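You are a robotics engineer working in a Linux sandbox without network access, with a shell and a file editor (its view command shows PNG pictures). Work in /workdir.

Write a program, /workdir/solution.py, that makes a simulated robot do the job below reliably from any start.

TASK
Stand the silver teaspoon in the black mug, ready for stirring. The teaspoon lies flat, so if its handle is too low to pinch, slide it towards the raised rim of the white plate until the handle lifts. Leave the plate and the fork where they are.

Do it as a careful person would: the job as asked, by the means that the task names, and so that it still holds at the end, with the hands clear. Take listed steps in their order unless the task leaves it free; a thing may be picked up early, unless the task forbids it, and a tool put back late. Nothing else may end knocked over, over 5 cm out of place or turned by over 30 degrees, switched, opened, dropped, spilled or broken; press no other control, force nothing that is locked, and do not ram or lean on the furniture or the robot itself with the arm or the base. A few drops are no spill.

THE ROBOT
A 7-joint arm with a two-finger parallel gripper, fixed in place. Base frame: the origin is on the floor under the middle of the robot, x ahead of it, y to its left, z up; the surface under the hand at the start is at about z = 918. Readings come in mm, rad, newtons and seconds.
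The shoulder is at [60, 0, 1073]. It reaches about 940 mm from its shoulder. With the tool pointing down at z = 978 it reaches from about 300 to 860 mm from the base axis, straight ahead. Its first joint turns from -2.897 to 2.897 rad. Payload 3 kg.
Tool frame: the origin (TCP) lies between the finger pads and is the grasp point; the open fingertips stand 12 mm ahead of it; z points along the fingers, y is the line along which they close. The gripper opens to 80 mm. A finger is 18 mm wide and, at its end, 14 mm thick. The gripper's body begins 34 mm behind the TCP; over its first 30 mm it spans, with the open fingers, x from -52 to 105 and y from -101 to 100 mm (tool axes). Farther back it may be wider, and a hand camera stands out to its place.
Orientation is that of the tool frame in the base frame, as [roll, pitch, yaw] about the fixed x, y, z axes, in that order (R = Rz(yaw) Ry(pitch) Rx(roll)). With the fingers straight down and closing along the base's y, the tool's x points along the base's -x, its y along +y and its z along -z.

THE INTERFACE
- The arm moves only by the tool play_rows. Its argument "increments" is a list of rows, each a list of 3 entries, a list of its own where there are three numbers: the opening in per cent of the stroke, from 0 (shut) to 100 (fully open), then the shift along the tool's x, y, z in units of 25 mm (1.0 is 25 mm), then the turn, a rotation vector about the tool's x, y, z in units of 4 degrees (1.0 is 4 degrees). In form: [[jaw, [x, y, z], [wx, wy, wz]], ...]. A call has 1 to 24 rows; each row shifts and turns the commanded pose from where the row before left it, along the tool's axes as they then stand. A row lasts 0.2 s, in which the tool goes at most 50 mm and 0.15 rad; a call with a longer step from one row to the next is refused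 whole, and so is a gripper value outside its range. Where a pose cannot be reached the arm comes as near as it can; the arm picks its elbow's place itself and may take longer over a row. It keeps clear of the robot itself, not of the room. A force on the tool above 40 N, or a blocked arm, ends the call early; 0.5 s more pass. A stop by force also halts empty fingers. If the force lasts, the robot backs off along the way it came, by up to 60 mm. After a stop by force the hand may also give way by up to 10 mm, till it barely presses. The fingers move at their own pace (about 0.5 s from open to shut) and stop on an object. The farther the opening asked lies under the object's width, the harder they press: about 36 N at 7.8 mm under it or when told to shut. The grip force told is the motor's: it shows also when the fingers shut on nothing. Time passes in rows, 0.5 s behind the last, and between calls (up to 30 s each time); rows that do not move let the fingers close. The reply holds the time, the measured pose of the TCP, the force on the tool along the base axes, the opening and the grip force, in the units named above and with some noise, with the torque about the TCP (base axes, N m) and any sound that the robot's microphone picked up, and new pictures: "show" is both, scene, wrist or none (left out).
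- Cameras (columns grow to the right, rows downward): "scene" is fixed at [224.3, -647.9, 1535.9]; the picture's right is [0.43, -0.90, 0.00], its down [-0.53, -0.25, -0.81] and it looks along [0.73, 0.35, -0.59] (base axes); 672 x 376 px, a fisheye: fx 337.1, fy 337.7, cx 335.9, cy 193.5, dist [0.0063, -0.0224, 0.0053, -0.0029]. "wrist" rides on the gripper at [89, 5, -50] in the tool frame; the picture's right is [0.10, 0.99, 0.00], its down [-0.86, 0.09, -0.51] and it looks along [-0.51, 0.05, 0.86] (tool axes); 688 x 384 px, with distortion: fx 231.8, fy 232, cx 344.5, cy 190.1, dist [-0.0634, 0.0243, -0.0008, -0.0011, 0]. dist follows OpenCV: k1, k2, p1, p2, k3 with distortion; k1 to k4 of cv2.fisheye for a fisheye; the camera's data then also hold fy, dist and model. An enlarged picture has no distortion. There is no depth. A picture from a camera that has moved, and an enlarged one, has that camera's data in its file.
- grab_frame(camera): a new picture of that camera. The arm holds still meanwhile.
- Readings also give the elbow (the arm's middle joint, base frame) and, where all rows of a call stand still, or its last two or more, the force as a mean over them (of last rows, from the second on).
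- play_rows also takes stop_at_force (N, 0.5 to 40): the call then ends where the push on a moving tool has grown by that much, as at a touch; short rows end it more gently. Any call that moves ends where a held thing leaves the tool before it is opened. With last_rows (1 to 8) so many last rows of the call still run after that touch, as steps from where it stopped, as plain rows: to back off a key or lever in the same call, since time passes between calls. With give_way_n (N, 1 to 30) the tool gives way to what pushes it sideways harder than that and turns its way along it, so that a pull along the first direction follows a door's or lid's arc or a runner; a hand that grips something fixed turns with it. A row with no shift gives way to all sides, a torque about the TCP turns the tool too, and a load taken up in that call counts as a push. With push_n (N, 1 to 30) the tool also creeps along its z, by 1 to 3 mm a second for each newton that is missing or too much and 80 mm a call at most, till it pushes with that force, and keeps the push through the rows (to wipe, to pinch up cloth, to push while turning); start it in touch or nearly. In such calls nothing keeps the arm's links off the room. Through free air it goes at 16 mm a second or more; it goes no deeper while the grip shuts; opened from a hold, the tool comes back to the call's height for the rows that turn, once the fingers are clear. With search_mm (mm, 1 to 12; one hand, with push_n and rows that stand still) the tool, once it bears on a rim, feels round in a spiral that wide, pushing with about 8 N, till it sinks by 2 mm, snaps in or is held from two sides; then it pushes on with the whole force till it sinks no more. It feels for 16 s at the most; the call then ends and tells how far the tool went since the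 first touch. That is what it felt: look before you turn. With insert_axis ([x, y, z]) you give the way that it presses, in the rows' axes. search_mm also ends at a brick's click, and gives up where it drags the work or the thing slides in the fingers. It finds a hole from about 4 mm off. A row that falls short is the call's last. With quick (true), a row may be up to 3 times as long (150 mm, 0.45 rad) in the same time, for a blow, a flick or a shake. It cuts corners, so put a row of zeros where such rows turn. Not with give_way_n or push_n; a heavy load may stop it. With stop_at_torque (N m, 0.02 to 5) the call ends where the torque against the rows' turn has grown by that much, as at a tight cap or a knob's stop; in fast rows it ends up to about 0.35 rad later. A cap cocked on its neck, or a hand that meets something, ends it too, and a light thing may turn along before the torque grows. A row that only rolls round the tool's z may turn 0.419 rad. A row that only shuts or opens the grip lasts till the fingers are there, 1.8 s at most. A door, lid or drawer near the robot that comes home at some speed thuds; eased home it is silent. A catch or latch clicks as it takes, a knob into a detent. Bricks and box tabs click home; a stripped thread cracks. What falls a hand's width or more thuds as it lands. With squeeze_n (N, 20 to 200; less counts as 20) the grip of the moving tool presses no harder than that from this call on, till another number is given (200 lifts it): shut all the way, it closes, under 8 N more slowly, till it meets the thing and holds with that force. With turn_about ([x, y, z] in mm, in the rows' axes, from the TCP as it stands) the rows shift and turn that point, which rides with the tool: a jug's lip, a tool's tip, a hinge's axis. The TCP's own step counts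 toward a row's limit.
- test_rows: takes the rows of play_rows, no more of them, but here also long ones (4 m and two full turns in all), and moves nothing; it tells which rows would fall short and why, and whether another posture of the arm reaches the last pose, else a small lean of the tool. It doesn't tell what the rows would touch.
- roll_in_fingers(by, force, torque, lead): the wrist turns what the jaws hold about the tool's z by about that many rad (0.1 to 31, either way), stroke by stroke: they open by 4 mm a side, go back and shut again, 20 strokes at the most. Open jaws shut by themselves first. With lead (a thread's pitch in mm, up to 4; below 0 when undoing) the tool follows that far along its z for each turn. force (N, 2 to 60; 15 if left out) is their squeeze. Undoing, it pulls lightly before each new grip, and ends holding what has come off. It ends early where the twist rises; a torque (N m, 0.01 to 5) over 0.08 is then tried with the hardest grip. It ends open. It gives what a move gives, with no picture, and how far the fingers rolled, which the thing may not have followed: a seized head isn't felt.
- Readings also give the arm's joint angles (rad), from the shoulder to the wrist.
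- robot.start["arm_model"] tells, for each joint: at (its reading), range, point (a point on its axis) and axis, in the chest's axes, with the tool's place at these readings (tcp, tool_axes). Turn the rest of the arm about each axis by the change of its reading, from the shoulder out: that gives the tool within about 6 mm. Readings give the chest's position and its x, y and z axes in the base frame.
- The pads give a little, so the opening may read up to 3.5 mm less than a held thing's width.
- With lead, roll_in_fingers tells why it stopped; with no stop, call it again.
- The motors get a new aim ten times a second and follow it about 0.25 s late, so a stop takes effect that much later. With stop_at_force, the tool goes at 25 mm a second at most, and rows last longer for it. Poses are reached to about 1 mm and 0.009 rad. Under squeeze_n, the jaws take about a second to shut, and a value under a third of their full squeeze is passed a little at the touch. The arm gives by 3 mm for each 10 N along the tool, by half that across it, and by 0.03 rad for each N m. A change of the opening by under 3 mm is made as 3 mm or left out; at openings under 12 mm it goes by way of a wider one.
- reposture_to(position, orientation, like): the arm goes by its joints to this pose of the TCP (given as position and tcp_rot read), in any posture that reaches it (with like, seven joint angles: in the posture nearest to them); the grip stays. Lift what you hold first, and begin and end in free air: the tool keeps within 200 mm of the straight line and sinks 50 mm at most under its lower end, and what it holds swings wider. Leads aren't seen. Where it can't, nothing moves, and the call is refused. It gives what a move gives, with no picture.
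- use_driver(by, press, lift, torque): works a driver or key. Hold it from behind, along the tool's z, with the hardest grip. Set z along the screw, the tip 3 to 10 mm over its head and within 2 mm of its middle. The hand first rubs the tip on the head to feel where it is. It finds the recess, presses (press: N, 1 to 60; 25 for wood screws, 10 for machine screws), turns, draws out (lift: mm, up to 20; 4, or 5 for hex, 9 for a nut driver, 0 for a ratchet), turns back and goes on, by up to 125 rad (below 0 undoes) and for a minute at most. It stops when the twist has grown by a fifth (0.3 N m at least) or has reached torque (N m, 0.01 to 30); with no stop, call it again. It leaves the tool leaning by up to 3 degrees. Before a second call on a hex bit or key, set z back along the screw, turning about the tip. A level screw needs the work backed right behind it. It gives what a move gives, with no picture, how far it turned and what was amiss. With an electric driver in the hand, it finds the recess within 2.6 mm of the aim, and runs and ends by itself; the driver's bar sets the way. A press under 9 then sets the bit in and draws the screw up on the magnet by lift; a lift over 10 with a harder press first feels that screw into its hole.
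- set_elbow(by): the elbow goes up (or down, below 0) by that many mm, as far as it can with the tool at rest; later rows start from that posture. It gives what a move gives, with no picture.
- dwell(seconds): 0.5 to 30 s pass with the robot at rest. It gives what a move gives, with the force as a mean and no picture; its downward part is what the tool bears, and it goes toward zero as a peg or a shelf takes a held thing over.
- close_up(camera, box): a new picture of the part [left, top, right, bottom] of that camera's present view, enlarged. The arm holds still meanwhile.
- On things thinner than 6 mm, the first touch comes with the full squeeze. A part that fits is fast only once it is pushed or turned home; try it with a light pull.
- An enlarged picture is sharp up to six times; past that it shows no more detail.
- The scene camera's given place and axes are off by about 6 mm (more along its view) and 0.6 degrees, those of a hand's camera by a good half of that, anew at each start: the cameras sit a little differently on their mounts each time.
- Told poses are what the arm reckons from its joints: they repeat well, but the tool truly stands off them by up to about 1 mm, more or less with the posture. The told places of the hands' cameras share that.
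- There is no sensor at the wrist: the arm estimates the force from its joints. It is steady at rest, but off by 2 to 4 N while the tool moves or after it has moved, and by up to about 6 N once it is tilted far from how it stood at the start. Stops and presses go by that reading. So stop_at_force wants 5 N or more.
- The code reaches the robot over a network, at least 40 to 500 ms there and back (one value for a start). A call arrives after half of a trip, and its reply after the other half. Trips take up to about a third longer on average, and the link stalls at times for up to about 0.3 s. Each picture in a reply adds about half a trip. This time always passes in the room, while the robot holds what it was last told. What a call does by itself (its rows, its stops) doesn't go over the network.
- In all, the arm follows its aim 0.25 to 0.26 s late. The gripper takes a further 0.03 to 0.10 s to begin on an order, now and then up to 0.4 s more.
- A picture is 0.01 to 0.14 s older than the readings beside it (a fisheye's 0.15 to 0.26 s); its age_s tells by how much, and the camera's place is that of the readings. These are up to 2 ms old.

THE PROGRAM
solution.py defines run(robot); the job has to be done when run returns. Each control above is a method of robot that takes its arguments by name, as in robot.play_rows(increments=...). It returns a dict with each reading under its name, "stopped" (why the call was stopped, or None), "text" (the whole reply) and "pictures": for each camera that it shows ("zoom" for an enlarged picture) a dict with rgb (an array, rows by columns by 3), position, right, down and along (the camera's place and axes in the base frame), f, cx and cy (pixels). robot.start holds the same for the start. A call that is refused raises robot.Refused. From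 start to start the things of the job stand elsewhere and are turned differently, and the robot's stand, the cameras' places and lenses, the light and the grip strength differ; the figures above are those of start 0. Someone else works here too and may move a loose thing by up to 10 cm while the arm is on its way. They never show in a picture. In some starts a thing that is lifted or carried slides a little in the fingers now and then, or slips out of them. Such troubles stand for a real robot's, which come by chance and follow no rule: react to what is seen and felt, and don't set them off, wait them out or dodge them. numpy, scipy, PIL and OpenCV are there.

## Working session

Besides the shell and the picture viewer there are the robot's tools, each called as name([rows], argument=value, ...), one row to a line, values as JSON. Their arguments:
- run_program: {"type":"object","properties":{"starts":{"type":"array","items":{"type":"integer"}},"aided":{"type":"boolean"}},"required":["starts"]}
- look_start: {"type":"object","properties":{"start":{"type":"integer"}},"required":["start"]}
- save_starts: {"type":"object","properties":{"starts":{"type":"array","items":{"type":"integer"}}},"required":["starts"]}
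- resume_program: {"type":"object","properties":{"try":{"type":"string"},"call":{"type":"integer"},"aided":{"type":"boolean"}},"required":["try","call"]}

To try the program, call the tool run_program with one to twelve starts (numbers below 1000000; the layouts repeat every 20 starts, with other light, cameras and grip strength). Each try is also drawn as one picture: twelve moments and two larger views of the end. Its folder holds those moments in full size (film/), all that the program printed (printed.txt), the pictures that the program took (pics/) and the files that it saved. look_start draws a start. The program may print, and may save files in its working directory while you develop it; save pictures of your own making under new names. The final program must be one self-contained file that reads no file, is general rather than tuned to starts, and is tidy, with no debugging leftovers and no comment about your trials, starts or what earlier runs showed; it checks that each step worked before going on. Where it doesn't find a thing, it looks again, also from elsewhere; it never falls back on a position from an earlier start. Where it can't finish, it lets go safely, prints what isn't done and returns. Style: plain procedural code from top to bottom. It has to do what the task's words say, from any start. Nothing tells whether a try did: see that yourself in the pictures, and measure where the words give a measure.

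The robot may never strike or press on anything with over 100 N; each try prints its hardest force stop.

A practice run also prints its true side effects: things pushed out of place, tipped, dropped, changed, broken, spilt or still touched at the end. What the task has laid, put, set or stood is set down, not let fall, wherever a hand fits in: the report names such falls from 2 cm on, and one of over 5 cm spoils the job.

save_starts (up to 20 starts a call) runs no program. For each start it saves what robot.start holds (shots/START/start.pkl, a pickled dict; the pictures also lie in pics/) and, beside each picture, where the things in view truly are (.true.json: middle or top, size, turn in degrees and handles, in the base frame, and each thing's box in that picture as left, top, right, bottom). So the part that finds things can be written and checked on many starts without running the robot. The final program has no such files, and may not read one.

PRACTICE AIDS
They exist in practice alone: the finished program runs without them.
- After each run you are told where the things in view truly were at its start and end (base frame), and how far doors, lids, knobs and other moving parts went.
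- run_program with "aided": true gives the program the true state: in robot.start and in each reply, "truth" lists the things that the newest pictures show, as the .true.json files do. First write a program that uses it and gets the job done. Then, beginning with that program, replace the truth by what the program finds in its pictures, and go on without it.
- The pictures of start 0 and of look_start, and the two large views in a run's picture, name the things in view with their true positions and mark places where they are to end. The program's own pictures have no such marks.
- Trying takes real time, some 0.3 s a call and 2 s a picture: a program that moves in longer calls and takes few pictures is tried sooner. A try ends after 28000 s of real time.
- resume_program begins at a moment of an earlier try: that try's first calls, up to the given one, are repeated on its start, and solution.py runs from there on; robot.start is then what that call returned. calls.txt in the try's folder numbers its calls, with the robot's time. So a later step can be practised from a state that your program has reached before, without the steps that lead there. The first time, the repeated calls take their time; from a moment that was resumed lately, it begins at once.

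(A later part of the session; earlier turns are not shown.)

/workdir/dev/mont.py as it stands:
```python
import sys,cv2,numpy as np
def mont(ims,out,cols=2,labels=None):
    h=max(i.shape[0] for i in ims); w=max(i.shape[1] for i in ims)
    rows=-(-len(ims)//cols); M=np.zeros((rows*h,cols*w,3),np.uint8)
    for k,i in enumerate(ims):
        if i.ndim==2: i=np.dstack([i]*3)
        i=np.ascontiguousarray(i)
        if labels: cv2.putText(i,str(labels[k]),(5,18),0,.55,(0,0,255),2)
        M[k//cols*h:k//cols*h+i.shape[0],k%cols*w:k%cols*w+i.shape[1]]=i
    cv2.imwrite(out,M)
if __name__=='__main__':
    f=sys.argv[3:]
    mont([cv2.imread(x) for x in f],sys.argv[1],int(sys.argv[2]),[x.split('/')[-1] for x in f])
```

```bash
cd /workdir; cat dev/p4* dev/p5* dev/p6*
```

```text
# ---------------------------------------------------------------- outlines

# Along the spoon, from the handle's end to the bowl's tip: place, half width, height of edge and of underside.
SPOON = np.array([(-70, 0.0, 3.2, 2.0), (-69, 2.6, 3.1, 1.8), (-66, 4.3, 2.5, 1.0), (-56, 4.6, 1.5, 0.0),
                  (-42, 4.2, 3.0, 1.5), (-20, 3.3, 7.0, 5.5), (10, 2.0, 12.0, 10.5), (20, 2.0, 13.0, 11.5),
                  (24, 3.0, 12.5, 10.5), (26, 7.0, 12.0, 7.0), (30, 11.0, 11.8, 3.0), (36, 13.7, 11.5, 0.5),
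                  (44, 14.5, 11.0, 0.0), (52, 13.7, 10.6, 0.7), (60, 11.0, 10.2, 3.0), (66, 7.3, 10.0, 6.0),
                  (69, 4.0, 10.0, 8.0), (70, 0.0, 10.0, 9.0)])


def spoon_profile(along):
    return [np.interp(along, SPOON[:, 0], column) for column in SPOON.T[1:]]


def spoon_outline():
    """Points on the spoon's edge in its own frame, each paired with a point a little further along the edge."""
    run = np.r_[0, np.cumsum(np.linalg.norm(np.diff(SPOON[:, :2], axis=0), axis=1))]
    steps = np.r_[0.5:8:1.5, 10:92:5, 94:run[-1] - 0.5:2.5][:, None] + [-0.4, 0.4]
    side = np.stack([np.interp(steps, run, column) for column in SPOON.T[:3]], -1)
    return np.concatenate([side, side * [1, -1, 1]])


def spoon_points(poses, local):
    """Points of the spoon's frame at poses (x, y, z, roll, pitch, yaw)."""
    poses = np.atleast_2d(poses)
    points = np.reshape(local, (-1, 3)) @ turn("xyz", poses[:, 3:]).swapaxes(1, 2) + poses[:, None, :3]
    return points.reshape(len(poses), *np.shape(local))


def face_up(pose):
    return abs(wrap(pose[3])) < 90


def slopes(light, blur):
    """The brightness gradient, scaled so that a sharp edge reads as its contrast."""
    smooth = cv2.GaussianBlur(light, (0, 0), blur)
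    return np.dstack(np.gradient(smooth)[::-1]) * np.float32(2.5 * blur)


def edge_support(job, view, outlines, blur, faint):
    """For each outline point, how well an edge in the picture runs along it (-1 to 1), and whether it is seen."""
    if blur not in view["slopes"]:
        view["slopes"][blur] = np.dstack([slopes(view["light"], blur), view["clear"]])
    pixels, inside = project(job, view, outlines)
    along = pixels[..., 1, :] - pixels[..., 0, :]
    along /= np.linalg.norm(along, axis=-1, keepdims=True) + 1e-9
    du, dv, clear = np.moveaxis(sample(view["slopes"][blur], pixels.mean(axis=-2)), -1, 0)
    across, lengthwise = dv * along[..., 0] - du * along[..., 1], du * along[..., 0] + dv * along[..., 1]
    size = np.hypot(du, dv) + 1e-6
    seen = inside[..., 0] & (clear > 0.9)
    return seen * (np.abs(across) - np.abs(lengthwise)) / (size + faint), seen


def edge_score(job, views, outlines, blur=1.0, faint=0.1):
    total = 0
    for view in views:
        support, seen = edge_support(job, view, outlines, blur, faint)
        total = total + support.sum(axis=-1) / np.maximum(seen.sum(axis=-1), 0.7 * seen.shape[-1])
    return total / len(views)


def climb(score, start, spread, rounds=8):
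    """Search round start for the best score, drawing each round's guesses like the best of the round before."""
    chance = np.random.default_rng(0)
    guesses = start + np.vstack([0 * start, chance.normal(size=(300, len(start))) * spread])
    for _ in range(rounds):
        best = guesses[np.argsort(-score(guesses))[:20]]
        scatter = chance.normal(size=(140, len(best))) @ (best - best.mean(axis=0)) / np.sqrt(len(best))
        guesses = np.vstack([best[:5], best[chance.integers(5, size=140)] + 0.8 * scatter])
    return guesses[np.argmax(score(guesses))]



# ---------------------------------------------------------------- plate and mug

def ring_points(job, things, radius, angle, height):
    """Points round upright things (x, y, size), which stand on the counter; angle in rad."""
    x, y, size = things.T[:, :, None]
    return np.stack(np.broadcast_arrays(x + size * radius * np.cos(angle), y + size * radius * np.sin(angle),
                                        job["counter"] + size * height), -1)


def rim_outline(job, things, radius, height):
    angle = np.linspace(0, 2 * np.pi, 40, endpoint=False)
    return np.stack([ring_points(job, things, radius, angle + ahead, height) for ahead in (0, 0.01)], 2)


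def plate_score(job, view, plates, blur):
    """A round edge about a bright middle that has no speckles."""
    inside = ring_points(job, plates, np.tile([35, 55, 75], 8), np.linspace(0, 6, 24), PLATE_FLOOR)
    rough = np.abs(np.diff(seen_at(job, view, inside)[0], axis=1))
    plain = np.clip(1.3 - np.median(rough, axis=1) / 0.1, 0, 1) * (1 - seen_at(job, view, inside, "black")[0].mean(axis=1))
    return plain * edge_score(job, [view], rim_outline(job, plates, PLATE_RADIUS, PLATE_HEIGHT), blur, 0.05)


def mug_score(job, view, mugs, blur):
    """A black wall with a mug's outline, with lighter things beside it, before it and in its opening."""
    to_eye = view["position"][:2] - mugs[:, :2]
    facing = np.arctan2(to_eye[:, 1:], to_eye[:, :1])
    half = np.arccos(np.minimum(1.1 * MUG_RADIUS / np.linalg.norm(to_eye, axis=1, keepdims=True), 1))

    def wall(around, up, out=0.0):
        radius = MUG_FOOT_RADIUS + (MUG_RADIUS - MUG_FOOT_RADIUS) * up + out
        return ring_points(job, mugs, radius, facing + half * around, MUG_HEIGHT * up)

    def black(points):
        value, seen = seen_at(job, view, points, "black")
        return np.where(seen, value, 0.5).mean(axis=1)

    front, up = np.linspace(-0.6, 0.6, 5), np.linspace(0.15, 0.85, 5)
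    beside = [wall(-1, up, 9), wall(1, up, 9), wall(front, 0, 18), wall(front, 1, -1.4 * MUG_RADIUS)]
    shade = black(wall(np.tile(front, 5), np.repeat(up, 5))) - np.mean([black(points) for points in beside], axis=0)
    edges = [np.stack([wall(side, up), wall(side, up + 0.01)], 2) for side in (-1, 1)]
    edges += [np.stack([wall(front, 0.01), wall(front + 0.01, 0.01)], 2)]
    rim = rim_outline(job, mugs, MUG_RADIUS - 1, MUG_HEIGHT - 0.5)
    return (shade + edge_score(job, [view], np.concatenate(edges, 1), blur, 0.4) + edge_score(job, [view], rim, blur, 0.2)) / 3


def find_upright(job, view, name, near, reach):
    """The best score of the plate or the mug within reach of near, and the (x, y, size) that has it."""
    score = plate_score if name == "plate" else mug_score
    places = level_grid(near, reach, 8, job["counter"] + 40)
    places = places[project(job, view, places)[1] & (apart(places, np.zeros(3)) < 1000)]
    if len(places) == 0:
        return 0.0, None
    places[:, 2] = 1
    rough = np.concatenate([score(job, view, part, 2.0) for part in np.array_split(places, len(places) // 4000 + 1)])
    thing = climb(lambda things: score(job, view, things, 1.0) - 5 * (things[:, 2] - 1) ** 2,
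                  places[rough.argmax()], np.array([4, 4, 0.02]), rounds=5)
    return score(job, view, thing[None], 1.0)[0], thing


def track(job, view, name, least=0.45):
    """Take the thing's place from this view if it shows it near where it was last seen."""
    score, thing = find_upright(job, view, name, job[name], 140)
    if score > least:
        job[name] = thing
    return score > least


# ---------------------------------------------------------------- spoon

def spoon_template(yaw, pitch):
    """Weights for a top view: positive on the handle and the bowl, negative round them and beyond the ends."""
    x, y, _ = np.moveaxis(level_grid((0, 0), 100, pitch, 0) @ turn("z", yaw), -1, 0)
    body = (np.abs(x) < 70) & (np.abs(y) < spoon_profile(x)[0] + 0.5)
    away = ndimage.distance_transform_edt(~body) * pitch
    band = (away > 4) & (away < 12)
    parts = [(0.5, body & (x < 22)), (0.5, body & (x >= 22)), (-0.5, band & (x < 22)), (-0.5, band & (x >= 22)),
             (-0.4, (np.abs(x + 90) < 10) & (np.abs(y) < 6)), (-0.6, (np.abs(x - 86) < 10) & (np.abs(y) < 12))]
    return sum(weight * part / part.sum() for weight, part in parts).astype(np.float32)


def glimpse_spoon(job, view, near, reach):
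    """The pose of what looks most like a lying spoon within reach of near, or None."""
    pitch = 2.0
    grid = level_grid(near, reach + 100, pitch, job["counter"] + 14)
    light, seen = seen_at(job, view, grid)
    slender = cv2.morphologyEx(light, cv2.MORPH_BLACKHAT, cv2.getStructuringElement(cv2.MORPH_ELLIPSE, (21, 21)))
    dark = np.where(seen, np.clip((slender - 0.15) / 0.25, 0, 1), np.float32(0.3))
    allowed = apart(grid, near) < reach
    for other in job["not spoons"]:
        allowed &= apart(grid, other) > 30
    best, found = 0.35, None
    for yaw in range(-180, 180, 4):
        fit = cv2.filter2D(dark, -1, spoon_template(yaw, pitch)) * allowed - 0.15 * apart(grid, near) / reach
        if fit.max() > best:
            x, y, z = grid[np.unravel_index(fit.argmax(), fit.shape)]
            best, found = fit.max(), np.array([x, y, z - 8, 0, 0, yaw])
    return found


def fit_lying_spoon(job, views, guess, eye):
    """The best score and pose of the spoon's outline, either face up, near a level guess made from the eye."""
    outline = spoon_outline()

    def score(poses, blur=1.2):
        return edge_score(job, views, spoon_points(poses, outline), blur)

    heights = job["counter"] + np.mgrid[0:46:3, 2:40:3].reshape(2, -1, 1)
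    rays = spoon_points(guess, [(-60, 0, 8), (45, 0, 8)])[0] - eye
    handle, bowl = eye + rays[:, None] * (heights - eye[2]) / rays[:, None, 2:]
    span = bowl - handle
    fits = []
    for roll, up in ((0, 1), (180, -1)):
        pitch = up * 5 - np.degrees(np.arctan2(span[:, 2], apart(bowl, handle)))
        poses = np.c_[bowl - span * 3 / 7 - up * 7 * UP, np.full(len(span), roll), pitch, bearing(span.T)]
        for start in poses[np.argsort(-score(poses, 2.5))[[0, 4]]]:
            pose = climb(lambda poses: score(poses, 2.5), start, np.array([3, 3, 3, 6, 2, 2]), rounds=5)
            pose = climb(score, pose, np.array([1, 1, 1, 4, 1, 0.5]), rounds=6)
            fits.append((score(pose)[0], pose))
    return max(fits, key=lambda fit: fit[0])


def runs_on(job, views, pose):
    """How strongly edges carry on past either end, as those of a fork do."""
    lines = np.array([[(x, y, 5), (x + 1, y, 5)] for x in range(76, 92, 3) for y in (-6, -4, 4, 6)], float)
    return max(edge_score(job, views, spoon_points(pose, lines * [end, 1, 1]), 1.2)[0] for end in (-1, 1))


def fit_held_spoon(job, view):
    """Measure how the spoon sits between the pads, and where its tip is in the tool frame. True if it is seen."""
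    p, R = tool(job)
    outline = spoon_outline()

    def in_tool(grips, local):
        """A grip is the pinched place on the spoon, a shift towards one finger, and roll, skew and swing."""
        frames = turn("xyz", grips[:, 2:])
        places = grips[:, 1:2] * UP - frames[:, :, 0] * grips[:, :1] - frames[:, :, 2] * 1.5
        return spoon_points(np.c_[places, grips[:, 2:]], local) @ turn("x", 90).T

    def score(grips, blur=1.2):
        return edge_score(job, [view], p + in_tool(grips, outline) @ R.T, blur) * (grips[:, 0] > -70)

    grips = np.array([(place, 0, job["grip"][2], skew, swing)
                      for place in range(-68, -15, 4) for skew in (-1.5, 0, 1.5) for swing in range(30, 150, 2)])
    starts = [job["grip"], grips[score(grips, 2.5).argmax()]]
    grips = np.array([climb(score, start, np.array([2, 0.5, 4, 1, 1.5])) for start in starts])
    job["grip"] = grips[np.argmax(score(grips) + [0.03, 0])]
    job["tip"] = in_tool(job["grip"][None], (70, 0, 7))[0]
    return score(job["grip"][None])[0] > 0.3


def standing_score(job, views):
    """How well two of the views agree on a handle that leans on the mug's rim and stands out of it."""
    around, lean, skew = np.radians(np.mgrid[0:360:4, 10:36:5, -40:41:20]).reshape(3, -1)
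    root = ring_points(job, job["mug"][None], MUG_RADIUS - 5, around, MUG_HEIGHT)[0]
    direction = np.c_[np.sin(lean) * np.cos(around + skew), np.sin(lean) * np.sin(around + skew), np.cos(lean)]
    line = root[:, None] + direction[:, None] * np.arange(6, 40, 3)[:, None]
    scores = []
    for view in views:
        across = np.cross(direction, root - view["position"])
        across /= np.linalg.norm(across, axis=1, keepdims=True)
        left, right, *middle = [seen_at(job, view, line + across[:, None] * offset)[0] for offset in (-8, 8, -2, 0, 2)]
        ridge = np.abs(middle - (left + right) / 2).max(axis=0) - np.abs(left - right)
        scores.append((np.clip(ridge / 0.25, 0, 1) * seen_at(job, view, line)[1]).mean(axis=1))
    return np.sort(scores, axis=0)[-2].max()
```

```bash
cd /workdir; cat dev/p7* dev/p8*
```

```text
# ---------------------------------------------------------------- looking round

def above(job, thing, height):
    return np.array([thing[0], thing[1], job["counter"] + height])


def look_from(job, p, azimuth, tilt):
    """A view from p, or from nearer to the robot if the arm doesn't get there."""
    for short in (0, 50, 100):
        if travel(job, p - short * heading(bearing(p)), tool_frame(azimuth, tilt)):
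            break
    view = look(job)
    if len(job["views"]) < 14:
        calibrate(job, view)
    return view


def look_across(job, thing, side=0):
    """A slanting view of a thing from the front, or from side degrees round it."""
    azimuth = bearing(thing) / 2 + side
    return look_from(job, above(job, thing, 240) - 170 * heading(azimuth), azimuth, 20)


def look_down(job, place, side):
    """A steep, near view of a place; the hand stays in front of the plate or the mug, clear of the wall cupboard."""
    azimuth = bearing(place) / 3 + side
    p = above(job, place, 160) - 50 * heading(azimuth)
    p[0] = min(p[0], max(job["plate"][0] - 20, job["mug"][0] - 70))
    return look_from(job, p, azimuth, 8)


def locate_plate_and_mug(job):
    """Look over the counter for both and make sure of each from near by. Returns the names of those not found."""
    missing = ["mug", "plate"]
    for radius, tilt, bearings in ((390, 2, (55, 10, -35)), (430, -10, (70, 30, -10, -50)), (350, 12, (65, 20, -25))):
        here = bearing(tool(job)[0])
        views = [look_from(job, above(job, radius * heading(towards), 330), 0.7 * towards, tilt)
                 for towards in (bearings if here > 10 else bearings[::-1])]
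        for name in list(missing):
            finds = [find_upright(job, view, name, aim_point(job, view), 600) for view in views]
            score, job[name] = max(finds, key=lambda find: find[0])
            if score > 0.47 and any(track(job, look_across(job, job[name], side), name) for side in (0, -25)):
                missing.remove(name)
        if not missing:
            break
    return missing


def inspect_spoon(job, place, side):
    """Measure the pose of a spoon that lies near the place, from two sides. True if it is there."""
    view = look_down(job, place, side)
    guess = glimpse_spoon(job, view, place, 190)
    if guess is None:
        return False
    eye = camera_pose(job, view)[0]
    if apart(guess, place) > 50:
        view = look_down(job, guess, side)
    close_ups = [look_closely(job, view, guess[:3])]
    other = look_down(job, guess, -side)
    close_ups.append(look_closely(job, other, guess[:3]))
    score, pose = fit_lying_spoon(job, close_ups, guess, eye)
    if runs_on(job, close_ups, pose) > 0.25:
        job["not spoons"].append(guess)
        return False
    if score < 0.35:
        return False
    job["spoon"] = pose
    for wide in (view, other):
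        track(job, wide, "plate")
        track(job, wide, "mug", least=0.55)
    return True


def locate_spoon(job, place):
    """Look for the lying spoon at the place, then on the plate and all along the way to the mug."""
    way = [job["plate"] + (job["mug"] - job["plate"]) * share for share in (0, 0.5, 1)]
    tries = [(place, 32), (place, -25)] + [(spot, side) for side in (32, -32) for spot in way]
    return any(inspect_spoon(job, spot, side) for spot, side in tries)


def spoon_stands_in_mug(job):
    views = []
    for side in (20, -30, -5):
        views.append(look_across(job, job["mug"], side))
        if track(job, views[-1], "mug") and len(views) > 1 and standing_score(job, views) > 0.6:
            return True
    return False


# ---------------------------------------------------------------- room for the hand

HAND = np.array([(x, y, z) for x in (-35, 35) for y in (-115, -60, 0, 60, 115) for z in (-34, -100)]
                + [(x, y, z) for x, z in ((-65, -47), (75, -45), (122, -52)) for y in (-35, 35)], float)


def hand_is_clear(job, p, R, margin=0.0):
    """Whether the hand's body keeps off the mug with its handle, and off wherever the views show only wood."""
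    points = p + HAND @ R.T
    low = points[:, 2] < job["counter"] + MUG_HEIGHT + 10
    wood, seen = np.array([seen_at(job, view, points, "wood") for view in job["views"]]).swapaxes(0, 1)
    in_wood = (wood * seen).sum(axis=0) > np.maximum(0.75 * seen.sum(axis=0), 1.5)
    return not np.any(in_wood | low & (apart(points, job["mug"]) < 2 * MUG_RADIUS + margin))


def surface_height(job, points):
    """Height of the plate or the counter under the points."""
    share = apart(points, job["plate"]) / (PLATE_RADIUS * job["plate"][2])
    return job["counter"] + np.interp(share, [0.71, 0.74, 0.99, 1.02, 1.03], [PLATE_FLOOR, 10, 20, 20, 0])


def resting(job, pose, extra=()):
    """The spoon's pose at the height where it, or one of the extra points of its frame, just touches the surface."""
    along = np.arange(-70.0, 71.0, 2.0)
    _, edge, underside = spoon_profile(along)
    points = spoon_points(pose, [*np.c_[along, 0 * along, underside if face_up(pose) else edge], *extra])[0]
    return pose + [0, 0, np.max(surface_height(job, points) - points[:, 2]), 0, 0, 0]


def pinch_point(job, pose, place):
    """The spoon's middle line at that place along it, and its height over what the fingertips would meet."""
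    middle = spoon_points(pose, (place, 0, spoon_profile(place)[1] - 0.7))[0]
    fingertips = np.array([(x, y, 0) for x in (-9, 3, 15) for y in (-26, 0, 26)]) @ turn("z", pose[5]).T
    return middle, middle[2] - surface_height(job, middle + fingertips).max()


def plan_end_grip(job, pose, margin=0.0):
    """The tool's pose for a pinch near the handle's end, or None if the handle is too low or has no room round it."""
    p, height = pinch_point(job, pose, END_GRIP)
    R = tool_frame(pose[5], GRIP_TILT, flipped=True)
    shoulder = arm_pose(job, np.zeros(7))[2][0]
    if height < 10 or apart(p - 206 * R[:, 2], shoulder) < 275 + margin or abs(wrap(pose[5])) > 85 - margin:
        return None
    if not hand_is_clear(job, p, R, margin) or posture(job, [(p + 110 * UP, R), (p, R)], 0.015 * margin) is None:
        return None
    return p, R


def slide_path(job, goal, p, R):
    """Tool poses, from p and R on, that take the spoon to the goal with its bowl skimming the surface."""
    start = job["spoon"]
    frame = turn("xyz", start[3:])
    fingertips = p + np.array([(x, y, FINGERTIP) for x in (-9, 9) for y in (-17, 17)]) @ R.T
    change = np.r_[goal[:3] - start[:3], 0, 0, wrap(goal[5] - start[5])]
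    length = apart(goal, start)
    raised = np.r_[start[:4], goal[4] + 2, start[5]]
    way = []
    for share in np.linspace(0, 1, int(length / 8 + abs(change[5]) / 5) + 2):
        turned = np.clip(1 - (1 - share) * max(length / 90, 1), 0, 1)      # it turns only over the plate
        way.append(resting(job, raised + change * [share, share, 0, 0, 0, turned], (fingertips - start[:3]) @ frame))
    way = np.array(way)
    way[:, 2] = ndimage.maximum_filter(way[:, 2], 5)
    slack = start[2] - resting(job, start)[2] + 0.5
    poses = []
    for pose in (resting(job, (start + raised) / 2), *way, goal):
        spin = turn("xyz", pose[3:]) @ frame.T
        poses.append((pose[:3] + slack * UP + spin @ (p - start[:3]), spin @ R))
    return poses


def plan_slide(job):
    """Where to take hold of the spoon, and the goal with its handle over the rim that turns it least; or None."""
    spoon = job["spoon"]
    pinches = [(place, *pinch_point(job, resting(job, spoon), place)) for place in range(-48, 7, 6)]
    _, middle, height = max(pinches, key=lambda pinch: min(pinch[2], 10) + pinch[0] / 50)
    p = middle + (FINGERTIP - min(height - 0.5, 8.5)) * UP
    for change in sorted(range(-180, 180, 5), key=abs):
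        yaw = wrap(spoon[5] + change)
        centre = above(job, job["plate"], 0) - (PLATE_RADIUS * job["plate"][2] - 28) * heading(yaw)
        goal = min((resting(job, np.r_[centre, spoon[3], pitch, yaw]) for pitch in np.arange(2, 12, 0.5)),
                   key=lambda pose: pose[2])
        if plan_end_grip(job, goal, margin=20) is None:
            continue
        for flipped in (False, True):
            R = tool_frame(spoon[5], 0, flipped)
            way = [(p + 110 * UP, R), (p, R)] + slide_path(job, goal, p, R)[::-3][::-1]
            if all(hand_is_clear(job, *pose) for pose in way) and posture(job, way, least_bend=0.3) is not None:
                return p, R, goal
    return None


# ---------------------------------------------------------------- steps

def hover(job, p, R, gap, then=()):
    """Stop just over the pinch and look once more. Returns p as that look corrects it, or None if the spoon moved."""
    if not travel(job, p + 110 * UP, R, [(p, R), *then]):
        return None
    job["gap"] = gap
    if not follow(job, [(p + 40 * UP, R)], step=15):
        return None
    view, spoon = look(job), job["spoon"]

    def score(poses):
        return edge_score(job, [view], spoon_points(poses, spoon_outline()), 1.5)

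    seen = climb(score, spoon, np.array([1.5, 1.5, 0, 0, 0, 1]), rounds=5)
    if score(seen)[0] < 0.3 or apart(seen, spoon) > 7 or abs(seen[5] - spoon[5]) > 5:
        return None
    moved = seen[:3] + turn("z", seen[5] - spoon[5]) @ (p - spoon[:3]) - p
    return p + R[:, 1] * (R[:, 1] @ moved)


def withdraw(job):
    """Open the fingers and rise clear of everything that stands near the plate."""
    if job["gap"] == 0:
        set_gap(job, 24)
    p, R = tool(job)
    if p[2] < job["counter"] + 130:
        follow(job, [(above(job, p, 130), R)], step=15)
    job["gap"] = 80


def slide_to_rim(job, p, R, goal):
    """Guide the spoon by its neck towards the rim until its handle lies on the rim and stands out over it."""
    p = hover(job, p, R, 24, slide_path(job, goal, p, R)[-1:])
    if p is None or not follow(job, [(p + 8 * UP, R)], step=4, stop_at_force=6):
        return
    if not follow(job, [(p, R)], step=0.8, stop_at_force=5):
        shift_by(job, UP)
    set_gap(job, 0)
    if holding(job):
        follow(job, slide_path(job, goal, *tool(job)), step=8, twist=5, stop_at_force=12)


def pick_up(job, p, R):
    """Pinch the raised handle and lift the spoon over the plate. True if it is felt and seen in the fingers."""
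    p = hover(job, p, R, 32)
    if p is None or not follow(job, [(p, R)], step=4, stop_at_force=6):
        return False
    set_gap(job, 0)
    if not 6 < job["now"]["gripper_width"] < 12:
        set_gap(job, 32)
        return False
    spoon = job["spoon"]
    job["grip"] = np.array([END_GRIP, 0, 90 if face_up(spoon) else -90, 0, GRIP_TILT + spoon[4]])
    job["tip"] = (spoon_points(spoon, (70, 0, 7))[0] - p) @ R
    lifted = above(job, job["plate"], 150) - 50 * heading(spoon[5])
    follow(job, [(p + 20 * UP, R), (lifted, tool_frame(spoon[5], 0, flipped=True))], step=15, twist=5)
    return holding(job) and apart(tool(job)[0], lifted) < 20 and fit_held_spoon(job, look(job))


def dip(job, R, height):
    """The TCP that has the spoon's tip at that height on its straight way through the middle of the mug."""
    down = R @ job["tip"]
    return above(job, job["mug"], MUG_HEIGHT / 2) + down * ((height - MUG_HEIGHT / 2) / down[2] - 1)


def plan_upright(job):
    """A tool frame that holds the spoon bowl down with the hand leaning in from the front, or None."""
    swing = np.degrees(np.arctan2(job["tip"][0], job["tip"][2]))
    tilt = np.clip(GRIP_TILT, abs(swing) - 8, abs(swing) + 20)
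    course = bearing(job["mug"] - job["plate"])
    best = np.clip(bearing(job["mug"]) / 2, course - 45, course + 45)
    for azimuth in np.linspace(best, bearing(job["mug"]), 3):
        R = tool_frame(azimuth, tilt, flipped=swing < 0)
        top, bottom = dip(job, R, MUG_HEIGHT + 20), dip(job, R, MUG_FLOOR)
        if bottom[2] > job["counter"] + MUG_HEIGHT + 3 and posture(job, [(top, R), (bottom, R)]) is not None:
            return R
    return None


def carry_to_mug(job):
    """Turn the spoon bowl down over the plate and bring it near the mug, until both are seen to stay put."""
    short = 130
    for _ in range(5):
        R, tip, mug = plan_upright(job), job["tip"], job["mug"]
        if R is None:
            return False
        if angle_between(R, tool(job)[1]) > 45 and not travel(job, above(job, job["plate"], 185), R):
            return False
        near = above(job, mug, MUG_HEIGHT + 20) - short * heading(bearing(mug - job["plate"])) - R @ tip
        if not (holding(job) and follow(job, [(near, R)], step=25) and holding(job)):
            return False
        view = look(job)
        mug_seen, spoon_seen = track(job, view, "mug"), fit_held_spoon(job, view)
        if mug_seen and spoon_seen and apart(mug, job["mug"]) < 25 and np.linalg.norm(tip - job["tip"]) < 10:
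            return True
        short = 130 if mug_seen and spoon_seen else 220
    return False


def lower_into_mug(job):
    """Lower the spoon until it bears on the mug's bottom. If anything is amiss, lift it out again and say so."""
    R, mug = tool(job)[1], job["mug"]
    top = dip(job, R, MUG_HEIGHT + 20)
    if follow(job, [(top, R)], step=20) and follow(job, [(dip(job, R, MUG_HEIGHT - 20), R)], step=5, stop_at_force=7):
        view = look(job)

        def rim_score(mugs):
            return edge_score(job, [view], rim_outline(job, mugs, MUG_RADIUS - 1, MUG_HEIGHT - 0.5), 1.5, 0.2)

        rim = climb(rim_score, mug, np.array([3, 3, 0.01]), rounds=4)
        fit_held_spoon(job, view)
        inside = rim_score(rim[None])[0] > 0.3 and apart(rim, mug) < 12 and apart(tool(job)[0] + R @ job["tip"], rim) < 30
        if inside and follow(job, [(dip(job, R, MUG_FLOOR + 15), R)], step=5, stop_at_force=7):
            follow(job, [(dip(job, R, MUG_FLOOR - 8), R)], step=1, stop_at_force=5)
        if inside and (tool(job)[0] + R @ job["tip"])[2] < job["counter"] + MUG_FLOOR + 25:
            return True
    follow(job, [(top + 10 * UP, R)], step=10)
    return False


def release(job):
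    set_gap(job, 32)
    shift_by(job, -50 * tool(job)[1][:, 2], step=10)
    job["gap"] = 80


def lay_back(job):
    """Bring the bowl down on the middle of the plate and let go."""
    R = tool_frame(job["spoon"][5], GRIP_TILT, flipped=True)
    p = above(job, job["plate"], PLATE_FLOOR) - R @ job["tip"]
    follow(job, [(above(job, job["plate"], tool(job)[0][2] - job["counter"]), tool(job)[1])], step=25)
    if travel(job, above(job, p, 165), R, [(p, R)]) and follow(job, [(p + 15 * UP, R)], step=5, stop_at_force=7):
        follow(job, [(p, R)], step=1, stop_at_force=5)
    release(job)


def stand_spoon(job):
    """Do the job. Returns None when it is done, else what is not done."""
    missing = locate_plate_and_mug(job)
    if missing:
        return "can't find the " + " or the ".join(missing)
    place = job["plate"]
    for _ in range(14):
        if not locate_spoon(job, place):
            return None if spoon_stands_in_mug(job) else "can't find the teaspoon"
        grip = plan_end_grip(job, job["spoon"])
        if grip is None:
            slide = plan_slide(job)
            if slide is None:
                return "the hand has no room to get at the teaspoon"
            slide_to_rim(job, *slide)
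        elif pick_up(job, *grip):
            for _ in range(3):
                if holding(job) and carry_to_mug(job) and lower_into_mug(job):
                    release(job)
        if grip is not None and holding(job):
            lay_back(job)
        place = tool(job)[0]
        withdraw(job)
        if apart(place, job["mug"]) < 120 and spoon_stands_in_mug(job):
            return None
    return "the teaspoon didn't stay in the fingers"


def run(robot):
    job = {"robot": robot, "now": robot.start, "gap": 80, "mount": np.zeros(6), "counter": COUNTER_GUESS,
           "known height": (COUNTER_GUESS, 3.0), "views": [], "matches": [], "not spoons": []}
    job["views"].append(make_view(job, robot.start["pictures"]["wrist"]))
    try:
        trouble = stand_spoon(job)
    except robot.Refused as refusal:
        trouble = f"a move was refused ({refusal})"
        withdraw(job)
    print("The teaspoon stands in the mug." if trouble is None else f"The teaspoon is not in the mug: {trouble}.")
```

```bash
cd /workdir; cat dev/trace.py dev/ed.py dev/off.py
```

```text
import pickle, time, traceback
np.set_printoptions(precision=2, suppress=True, linewidth=200)
_L=[]; _S={'depth':0,'T':{}}
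def _log(*a):
    with open('log.txt','a') as f: print('  '*_S['depth'],*a,file=f)
def _fmt(x):
    if isinstance(x,dict): return '.'
    if isinstance(x,(list,tuple)): return '('+','.join(map(_fmt,x[:4]))+')'
    if isinstance(x,np.ndarray): return 'R' if x.ndim>1 else str(x.round(2 if len(x)==3 and abs(x[2])<2 else 1))
    if isinstance(x,(float,np.floating)): return f'{x:.2f}'
    return str(x)
def _wrap(name,pre=False,only_false=False):
    f=globals()[name]
    def g(job,*a,**k):
        _S['job']=job
        if pre: _log('>',name,f"t={job['now']['time_s']}"); _S['depth']+=1
        t0=time.process_time()
        try: r=f(job,*a,**k)
        finally:
            if pre: _S['depth']-=1
        extra=''
        if name=='fit_held_spoon': extra=f"{job['grip'].round(1)} {job['tip'].round()} w={job['now']['gripper_width']}"
        if name=='calibrate': extra=f"{job['counter']:.1f}"
        if name in('travel','follow'): extra=f"{job['now']['position']} q={np.round(job['now']['joint angles'],1)}"
        if pre:
            s=_S['T'].get('teaspoon'); extra=f"w={job['now']['gripper_width']} h={job['now']['position'][2]-job['counter']:.1f} q={np.round(job['now']['joint angles'],1)}"+(f" true {s['centre']} {s['yaw']} {s['tilt']}" if s else '')
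        if not(only_false and r): _log('<' if pre else '-',name,*[x for x in a if isinstance(x,str)],_fmt(r),extra,f'[{time.process_time()-t0:.1f}s]' if time.process_time()-t0>.8 else '')
        return r
    globals()[name]=g
for _n in 'locate_plate_and_mug inspect_spoon spoon_stands_in_mug hover slide_to_rim pick_up carry_to_mug lower_into_mug lay_back drag_clear'.split():
    if _n in globals(): _wrap(_n,True)
for _n in 'find_upright glimpse_spoon fit_lying_spoon runs_on fit_held_spoon standing_score plan_slide plan_upright calibrate'.split(): _wrap(_n)
for _n in 'travel follow'.split(): _wrap(_n,only_false=True)
class _Proxy:
    def __init__(s,r): s.r=r; s.start=r.start; s.Refused=r.Refused; s.now=r.start; s.n=0
    def play_rows(s,**k):
        s.n+=1
        if '_meddle' in globals(): _meddle(s,k)
        r=s.now=s.r.play_rows(**k)
        if r['stopped']: _log('STOP',s.n,r['stopped'][:70],r['contact_force'],r['position'],r['gripper_width'])
        if 'sound' in r['text'] or 'thud' in r['text']: _log('SOUND',s.n,[l for l in r['text'].split('\n') if 'sound' in l or 'thud' in l])
        if len(k['increments'])==1 and k['increments'][0][0]==0: _log('shut',s.n,r['gripper_width'],r['position'])
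        return r
    def _pic(s,g,tag):
        s.n+=1; _L.append((tag,s.now,g)); _S['T'].update({t['name']:t for t in g.get('truth',[])}); return g
    def grab_frame(s,**k): return s._pic(s.r.grab_frame(**k),[f.name for f in traceback.extract_stack() if f.name not in('g','look','look_from','grab_frame','<listcomp>')][-1])
    def close_up(s,**k): return s._pic(s.r.close_up(**k),'zoom')
_run=run
def run(robot):
    _L.append(('start',robot.start,robot.start))
    try: _run(_Proxy(robot))
    finally:
        pickle.dump(_L,open('log.pkl','wb')); j=_S['job']; pickle.dump({k:v for k,v in j.items() if k not in('robot','views','matches')},open('job.pkl','wb'))
def sub(f,a,b):
    import glob
    f=glob.glob(f'/workdir/dev/{f}*')[0]
    s=open(f).read(); assert s.count(a)==1,(f,a,s.count(a)); open(f,'w').write(s.replace(a,b))
def func(f,name,text):
    import glob,re
    f=glob.glob(f'/workdir/dev/{f}*')[0]
    s=open(f).read(); a=s.index(f'\ndef {name}(')+1; m=re.search(r'\n\n\n',s[a:]); b=a+m.start()+1 if m else len(s)
    open(f,'w').write(s[:a]+text.lstrip('\n')+s[b:])
import sys,pickle,glob,time,os
sys.path.insert(0,'/workdir/dev')
from mont import mont
for f in sorted(glob.glob('/workdir/dev/p[0-9]_*.py')): exec(compile(open(f).read(),f,'exec'))
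np.set_printoptions(precision=2, suppress=True, linewidth=200)
def truth(r): return {t['name']: t for t in r['truth']}
def load(run):
    L=pickle.load(open(f'/workdir/runs/{run}/log.pkl','rb'))
    job=dict(mount=np.zeros(6),counter=918.,matches=[],views=[],spoon=np.zeros(6)); job['not spoons']=[]; job['known height']=(918.,3.); V=[]; T={}
    for tag,r,g in L:
        job['now']=r; pics=g['pictures']; v=make_view(job,pics.get('wrist',pics.get('zoom'))); T={**T,**(truth(g) if 'truth' in g else {})}
        v.update(tag=tag,now=r,T=T); V.append(v)
    return job,V
def calibrated(run):
    job,V=load(run); f=f'/workdir/runs/{run}/cal.pkl'; f='/tmp/cal_'+run
    if not os.path.exists(f):
        for k in (1,2,3,4,5,7): calibrate(job,V[k])
        pickle.dump((job['mount'],job['counter']),open(f,'wb'))
    job['mount'],job['counter']=pickle.load(open(f,'rb'))
    return job,V

RUNS=[r.split('/')[-1] for r in sorted(glob.glob('/workdir/runs/01[12]_*'))]
def tmug(T): return np.array(T['mug']['centre'])-18.5*heading(T['mug']['yaw'])
```

```bash
cd /workdir; cat runs/013_start36/log.txt; cat runs/013_start24/log.txt; ls runs/013_start36 runs/013_start36/pics; cat dev/exp.py | head -150
```

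```text
 > locate_plate_and_mug t=0.0
   - calibrate None 901.8 
   - calibrate None 915.3 
   - calibrate None 948.9 
   - find_upright mug (0.70,[504.64 476.97   1.  ])  
   - find_upright mug (0.69,[504.6  479.23   0.99])  
   - find_upright mug (0.25,[ 594.41 -530.51    0.99])  
   - calibrate None 907.8 
   - find_upright mug (0.67,[501.1  485.73   1.  ])  
   - find_upright plate (0.75,[496.07  44.54   1.  ])  
   - find_upright plate (0.74,[494.85  43.53   1.  ])  
   - find_upright plate (0.78,[496.1   45.18   1.01])  
   - calibrate None 907.5 
   - find_upright plate (0.73,[496.06  43.47   1.01])  
 < locate_plate_and_mug () w=80.0 h=239.1 q=[ 0.3 -1.2 -0.1  2.9 -0.1  1.2  0.2] true [495.0, 42.0, 922.0] -6.0 0 [2.5s]
 > inspect_spoon t=19.0
   - calibrate None 906.3 
   - glimpse_spoon [494.1  43.5 912.3   0.    0.   -4. ]  
   - calibrate None 906.3 
   - fit_lying_spoon (0.52,[495.4  43.5 912.8  -3.2   0.4  -6.1])  
   - runs_on -0.03  
   - find_upright plate (0.68,[493.89  43.17   1.01])  
   - find_upright mug (0.56,[499.72 490.9    0.99])  
   - find_upright plate (0.61,[494.3  43.4   1. ])  
   - find_upright mug (0.00,None)  
 < inspect_spoon True w=80.0 h=160.7 q=[ 0.3 -0.5 -0.1  2.6 -0.2  0.9  0.8] true [495.0, 42.0, 922.0] -6.0 0 [2.1s]
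 - plan_slide ([501.5  43.4 927. ],R,[437.3  85.  918.8  -3.2   7.5 -36.1])  
 > slide_to_rim t=26.7
   > hover t=26.7
   < hover [501.5  43.2 927. ] w=24.1 h=61.1 q=[ 0.3 -0.2 -0.3  2.5 -0.1  0.7  0.2] true [495.0, 42.0, 922.0] -6.0 0 
   shut 22 4.3 [502.2, 43.7, 927.0]
 < slide_to_rim None w=4.1 h=26.3 q=[ 0.4 -0.2 -0.2  2.7  0.1  0.8  0.7] true [495.0, 42.0, 922.0] -6.0 0 
 > inspect_spoon t=46.0
   - calibrate None 906.3 
   - glimpse_spoon [438.5  90.7 912.3   0.    0.  -44. ]  
   - calibrate None 906.4 
   - fit_lying_spoon (0.40,[437.3  90.8 913.8 -10.4   1.  -43.1])  
   - runs_on 0.00  
   - find_upright plate (0.76,[492.92  42.6    1.  ])  
   - find_upright mug (0.11,[591.91 412.77   1.01])  
   - find_upright plate (0.63,[492.48  43.95   0.99])  
   - find_upright mug (0.02,[574.65 367.66   1.  ])  
 < inspect_spoon True w=80.0 h=159.9 q=[ 0.3 -0.7  0.1  2.7 -0.1  1.   0.9] true [437.0, 86.0, 928.0] -38.0 10 [2.3s]
 - plan_slide ([443.2  88.  936.1],R,[441.   92.1 918.9 -10.4   7.5 -43.1])  
 > slide_to_rim t=53.3
   > hover t=53.3
   < hover None w=23.8 h=69.4 q=[ 0.2 -0.3 -0.   2.7 -0.   0.8  1. ] true [437.0, 86.0, 928.0] -38.0 10 
 < slide_to_rim None w=23.8 h=69.4 q=[ 0.2 -0.3 -0.   2.7 -0.   0.8  1. ] true [437.0, 86.0, 928.0] -38.0 10 
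 > inspect_spoon t=60.0
   - calibrate None 906.4 
   - glimpse_spoon [438.9  90.7 912.4   0.    0.  -44. ]  
   - calibrate None 906.5 
   - fit_lying_spoon (0.46,[435.4  86.6 919.4  -6.8   6.8 -37.9])  
   - runs_on -0.00  
   - find_upright plate (0.73,[493.39  42.15   1.  ])  
   - find_upright mug (0.10,[602.59 419.48   1.  ])  
   - find_upright plate (0.63,[493.51  43.23   1.  ])  
   - find_upright mug (-0.01,[630.53 358.64   1.01])  
 < inspect_spoon True w=79.7 h=159.8 q=[ 0.3 -0.7  0.1  2.7 -0.   1.   0.9] true [437.0, 86.0, 928.0] -38.0 10 [2.7s]
 > pick_up t=68.0
   > hover t=68.0
   < hover [392.8 117.3 926.8] w=32.0 h=60.2 q=[ 0.6 -0.5 -0.1  2.9 -1.1  0.7 -1.1] true [437.0, 86.0, 928.0] -38.0 10 
   shut 47 9.3 [393.4, 116.9, 926.4]
   - fit_held_spoon True [-57.    0.1  82.    0.2  46.4] [92. -0. 88.] w=9.3 
 < pick_up True w=9.3 h=150.2 q=[ 0.8 -0.5 -0.6  2.5 -0.3  1.1 -2. ] true [489.0, 49.0, 1025.0] -37.0 46 
 > carry_to_mug t=88.3
   - plan_upright R  
   STOP 51 stopped in row 12: the held thing left the tool; the commanded pose is [-1.6, -1.3, -1.7] [507.7, 317.3, 1137.3] 0.0
   - follow False [507.7, 317.3, 1137.3] q=[ 0.6 -0.3 -0.   2.5  0.3  0.3 -0.4] 
 < carry_to_mug False w=0.0 h=230.8 q=[ 0.6 -0.3 -0.   2.5  0.3  0.3 -0.4] true [489.0, 49.0, 1025.0] -37.0 46 
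 > inspect_spoon t=98.2
   - calibrate None 907.0 
   - glimpse_spoon [ 567.7  333.3  913.     0.     0.  -140. ]  
   - calibrate None 906.9 [0.8s]
   - fit_lying_spoon (0.50,[ 573.2  338.9  908.2  -19.2   -0.7 -141. ])  
   - runs_on -0.01  
   - find_upright plate (0.10,[527.96 177.7    1.02])  
   - find_upright mug (0.47,[499.14 484.98   1.01])  
   - find_upright plate (0.58,[493.83  42.91   1.01])  
   - find_upright mug (0.59,[499.93 483.88   1.01])  
 < inspect_spoon True w=80.0 h=161.2 q=[ 0.5 -0.   0.2  2.1 -0.1  1.   1.2] true [576.0, 336.0, 916.0] -141.0 13 [2.8s]
 - plan_slide None  
 > locate_plate_and_mug t=0.0
   - calibrate None 920.3 
   - calibrate None 921.0 
   - calibrate None 924.8 
   - find_upright mug (0.25,[ 426.16 -856.97    0.99])  
   - find_upright mug (0.28,[ 663.9  -411.38    0.99])  
   - find_upright mug (0.49,[349.24 690.51   0.97])  
   - calibrate None 925.9 
   - find_upright mug (0.67,[349.45 691.35   0.99])  
   - find_upright plate (0.28,[ 805.98 -449.89    1.02])  
   - find_upright plate (0.69,[441.54 210.84   1.  ])  
   - find_upright plate (0.53,[440.69 212.34   1.  ])  
   - calibrate None 924.7 
   - find_upright plate (0.60,[442.05 211.31   1.  ])  
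 < locate_plate_and_mug () w=80.1 h=239.5 q=[ 0.5 -1.2  0.2  2.8  0.1  1.2  0.4] true [441.0, 211.0, 937.0] 4.0 0 [2.6s]
 > inspect_spoon t=20.3
   - calibrate None 924.1 
   - glimpse_spoon [442.  209.3 930.1   0.    0.    4. ]  
   - calibrate None 923.7 
   - fit_lying_spoon (0.60,[442.5 210.7 930.6  -2.   -0.1   3.8])  
   - runs_on -0.04  
   - find_upright plate (0.58,[441.27 210.76   1.01])  
   - find_upright mug (0.59,[348.45 693.98   0.99])  
   - find_upright plate (0.50,[440.57 211.26   1.  ])  
   - find_upright mug (0.00,None)  
 < inspect_spoon True w=80.1 h=160.1 q=[ 0.3 -0.5  0.3  2.5  0.   1.   1. ] true [441.0, 211.0, 937.0] 4.0 0 [2.0s]
 - plan_slide ([448.5 211.5 944.3],R,[372.1 231.2 936.2  -2.    7.5 -16.2])  
 > slide_to_rim t=28.1
   > hover t=28.1
   < hover [448.5 211.4 944.3] w=24.1 h=60.6 q=[ 0.4 -0.2  0.1  2.5  0.   0.8  0.4] true [441.0, 211.0, 937.0] 4.0 0 
   shut 22 5.0 [449.1, 211.5, 945.3]
 < slide_to_rim None w=4.8 h=27.9 q=[ 0.4 -0.2  0.2  2.6  0.2  0.8  0.7] true [441.0, 211.0, 937.0] 4.0 0 
 > inspect_spoon t=48.0
   - calibrate None 923.6 
   - glimpse_spoon [372.1 234.  929.6   0.    0.  -20. ]  
   - calibrate None 923.5 
   - fit_lying_spoon (0.57,[371.3 231.8 936.9  -2.2   7.8 -16.1])  
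   - runs_on 0.01  
   - find_upright plate (0.59,[441.41 210.56   1.01])  
   - find_upright mug (0.20,[348.95 683.62   1.  ])  
   - find_upright plate (0.48,[440.89 210.84   1.01])  
   - find_upright mug (0.00,None)  
 < inspect_spoon True w=79.8 h=160.3 q=[ 0.4 -0.7  0.4  2.6  0.1  1.1  1. ] true [371.0, 233.0, 943.0] -16.0 7 [2.2s]
 > pick_up t=55.4
   > hover t=55.4
   < hover [321.2 247.  945.2] w=31.4 h=61.5 q=[ 0.8 -0.5  0.2  2.9 -0.9  0.7 -1.2] true [371.0, 233.0, 943.0] -16.0 7 
   shut 37 8.7 [321.4, 246.5, 946.1]
   - fit_held_spoon True [-52.8   0.1  85.9  -0.6  46.1] [89. -2. 85.] w=8.7 
 < pick_up True w=8.7 h=150.3 q=[ 1.  -0.5 -0.4  2.5 -0.2  1.1 -2.1] true [431.0, 215.0, 1040.0] -15.0 45 
 > carry_to_mug t=75.8
   - plan_upright R  
   - find_upright mug (0.55,[349.49 690.96   0.98])  
   - fit_held_spoon True [-52.    0.8  88.8  -0.5  46. ] [89. -2. 84.] w=8.7 
 < carry_to_mug True w=8.7 h=237.0 q=[ 0.6  0.   0.4  2.1 -0.2  0.4  0.2] true [377.0, 573.0, 1109.0] -117.0 84 
 > lower_into_mug t=85.8
   - fit_held_spoon True [-52.9   0.3  88.2  -0.6  46.6] [88. -2. 85.] w=8.7 
   STOP 47 stopped in row 20: the force on the tool changed by as much as was ask [-2.5, 1.0, 2.0] [354.7, 701.3, 1051.1] 8.7
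   - follow False [354.7, 701.3, 1051.1] q=[ 0.9  0.5  0.3  1.7 -0.7  0.4  0.7] 
 < lower_into_mug True w=8.7 h=127.6 q=[ 0.9  0.5  0.3  1.7 -0.7  0.4  0.7] true [354.0, 701.0, 1068.0] -117.0 84 
 > spoon_stands_in_mug t=102.8
   - calibrate None 923.4 
   - find_upright mug (0.66,[350.54 690.47   0.98])  
   - calibrate None 923.5 
   - find_upright mug (0.67,[351.21 690.35   0.99])  
   - standing_score 1.00  
 < spoon_stands_in_mug True w=79.8 h=239.7 q=[ 1.2  0.5  0.4  1.3 -0.5  1.5  1.6] true [360.0, 709.0, 994.0] -121.0 67 [1.5s]
runs/013_start36:
calls.txt
film
film.png
job.pkl
log.pkl
log.txt
pics
printed.txt
solution.py

runs/013_start36/pics:
000_scene.json
000_scene.png
000_wrist.json
000_wrist.png
002_wrist.json
002_wrist.png
005_wrist.json
005_wrist.png
007_wrist.json
007_wrist.png
010_wrist.json
010_wrist.png
012_wrist.json
012_wrist.png
015_wrist.json
015_wrist.png
016_zoom.json
016_zoom.png
018_wrist.json
018_wrist.png
019_zoom.json
019_zoom.png
023_wrist.json
023_wrist.png
034_wrist.json
034_wrist.png
035_zoom.json
035_zoom.png
037_wrist.json
037_wrist.png
038_zoom.json
038_zoom.png
042_wrist.json
042_wrist.png
046_wrist.json
046_wrist.png
047_zoom.json
047_zoom.png
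050_wrist.json
050_wrist.png
051_zoom.json
051_zoom.png
057_wrist.json
057_wrist.png
062_wrist.json
062_wrist.png
069_wrist.json
069_wrist.png
071_wrist.json
071_wrist.png
072_zoom.json
072_zoom.png
075_wrist.json
075_wrist.png
076_zoom.json
076_zoom.png
import pickle, builtins
np.set_printoptions(precision=2, suppress=True, linewidth=200)
def print(*a):
    with open('log.txt','a') as f: builtins.print(*a,file=f)
def truth(r): return {t['name']: t for t in r['truth']}
def run(robot):
    job=dict(robot=robot,now=robot.start,gap=80); T=truth(robot.start); log=[('start',robot.start,robot.start)]
    def look(tag,box=None):
        g=robot.grab_frame(camera='wrist') if box is None else robot.close_up(camera='wrist',box=box)
        t=truth(g); T.update(t); log.append((tag,job['now'],g)); r=job['now']
        p,R=tool(job); s=t.get('teaspoon')
        print('##',tag,r['time_s'],*[(n[:3],*map(int,t[n]['centre']),int(t[n]['yaw']),t[n]['tilt']) for n in ('teaspoon','mug','side plate') if n in t], 'inhand',*([] if s is None else ((R.T@(s['centre']-p)).round(),)), r['gripper_width'], r['stopped'] and 'STOP', np.round(r['joint angles'],1))
    def ck(tag,ok):
        if not ok: print('FAIL',tag,job['now']['stopped'],job['now']['joint angles'])
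    azs=(-35,10,55) if bearing(tool(job)[0])<10 else (55,10,-35)
    for az in azs:
        ck('survey',travel(job,heading(az)*390+UP*1250,tool_frame(az/2,-8))); look('survey')
    z=T['side plate']['foot_top_z'][0]
    def at(n):
        c=np.array(T[n]['centre']); c[2]=z
        return c-18*heading(T[n]['yaw']) if n=='mug' else c
    def sight():
        c=at('teaspoon')
        for a in (-35,35):
            a+=bearing(c)/2
            ck('sight',travel(job,c-heading(a)*35+UP*165,tool_frame(a))); look('sight'); look('zoom',[164,60,524,260])
    m=at('mug'); a=bearing(m)-15
    ck('mugview',travel(job,m-heading(a)*170+UP*240,tool_frame(a,20))); look('mug')
    sight()
    c=at('teaspoon'); yaw=T['teaspoon']['yaw']; u=heading(yaw); R=tool_frame(yaw); pl=at('side plate'); m=at('mug')
    for d in sorted(range(-120,121,10),key=abs):
        G=tool_frame(yaw+d,38,True); g=pl-heading(yaw+d)*119+UP*22
        pts=g+np.array([[0,y,zz] for y in (-100,-50,0,50,100) for zz in (-34,-100)])@G.T
        if apart(pts,m).min()>110 and posture(job,[(g,G),(g+UP*100,G)]) is not None: break
    print('## turn',d)
    g=c+u*3
    ck('a',travel(job,g+UP*130,R)); ck('b',follow(job,[(g+UP*55,R)])); look('hover')
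    job['gap']=24; follow(job,[(g+UP*40,R)],step=5)
    follow(job,[(g+UP*24,R)],step=4,stop_at_force=6)
    follow(job,[(g+UP*10,R)],step=.8,stop_at_force=5)
    shift_by(job,UP*1.5); g=tool(job)[0]; set_gap(job,0)
    piv=c+u*45+UP*6; poses=[]; end=pl-heading(yaw+d)*22+UP*6
    for t,a,h in ((0,5,.7),(.25,9,.7),(.5,10,.7),(.75,10,.7),(1,10,.7),(1,8.5,.3)):
        Q=tool_frame(yaw+d*t,-a); poses.append((piv+(end-piv)*t+UP*h+Q@R.T@(g-piv),Q))
    ck('slide',follow(job,poses,step=5,twist=3))
    set_gap(job,24); shift_by(job,UP*40); job['gap']=80; shift_by(job,UP*80)
    sight()
    c=at('teaspoon'); yaw=T['teaspoon']['yaw']; u=heading(yaw); G=tool_frame(yaw,38,True); g=c-u*52+UP*22
    ck('c',travel(job,g+UP*140,G,posture(job,[(g+UP*140,G),(g,G)])))
    job['gap']=32; ck('d',follow(job,[(g+UP*40,G)])); look('hover2')
    ck('e',follow(job,[(g,G)],step=4,stop_at_force=6)); set_gap(job,0); look('gripped')
    ck('f',follow(job,[(g+UP*20,G),(pl-u*50+UP*140,tool_frame(yaw,0,True))],step=15,twist=5)); look('high')
    m=at('mug'); a=bearing(m)-30; R=tool_frame(a,42)
    if job['now']['gripper_width']>1:
        ck('g',travel(job,pl+UP*180,R)); look('facing')
    if job['now']['gripper_width']>1:
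        m=at('mug'); v=(m-pl)/apart(m,pl)
        ck('h',follow(job,[(m-v*130+UP*245,R),(m-heading(a)*65+UP*245,R)])); look('short'); follow(job,[(m+UP*245,R)]); look('over')
    if job['now']['gripper_width']>1:
        m=at('mug'); s=np.array(T['teaspoon']['centre'])-tool(job)[0]; lean=np.degrees(np.arctan2(s@heading(a),-s[2])); R=tool_frame(a,42-lean-8); m=m+heading(a)*8
        ck('i',follow(job,[(m+UP*245,R)]))
        ck('j',follow(job,[(m+UP*195,R)],step=5,stop_at_force=7)); look('half')
        ck('k',follow(job,[(m+UP*142,R)],step=5,stop_at_force=7))
        follow(job,[(m+UP*112,R)],step=1,stop_at_force=5); look('down'); print('## height',tool(job)[0][2]-z)
        set_gap(job,32); shift_by(job,-R[:,2]*50,step=10); job['gap']=80
        ck('mugview',travel(job,m-heading(a)*120+UP*220,tool_frame(a,20))); look('end')
        ck('mugview',travel(job,m-heading(a+45)*120+UP*220,tool_frame(a+45,20))); look('end')
    else:
        job['gap']=80; travel(job,heading(bearing(tool(job)[0]))*390+UP*1250,tool_frame(20,-8)); look('survey'); sight()
    pickle.dump(log, open('log.pkl','wb'))
```

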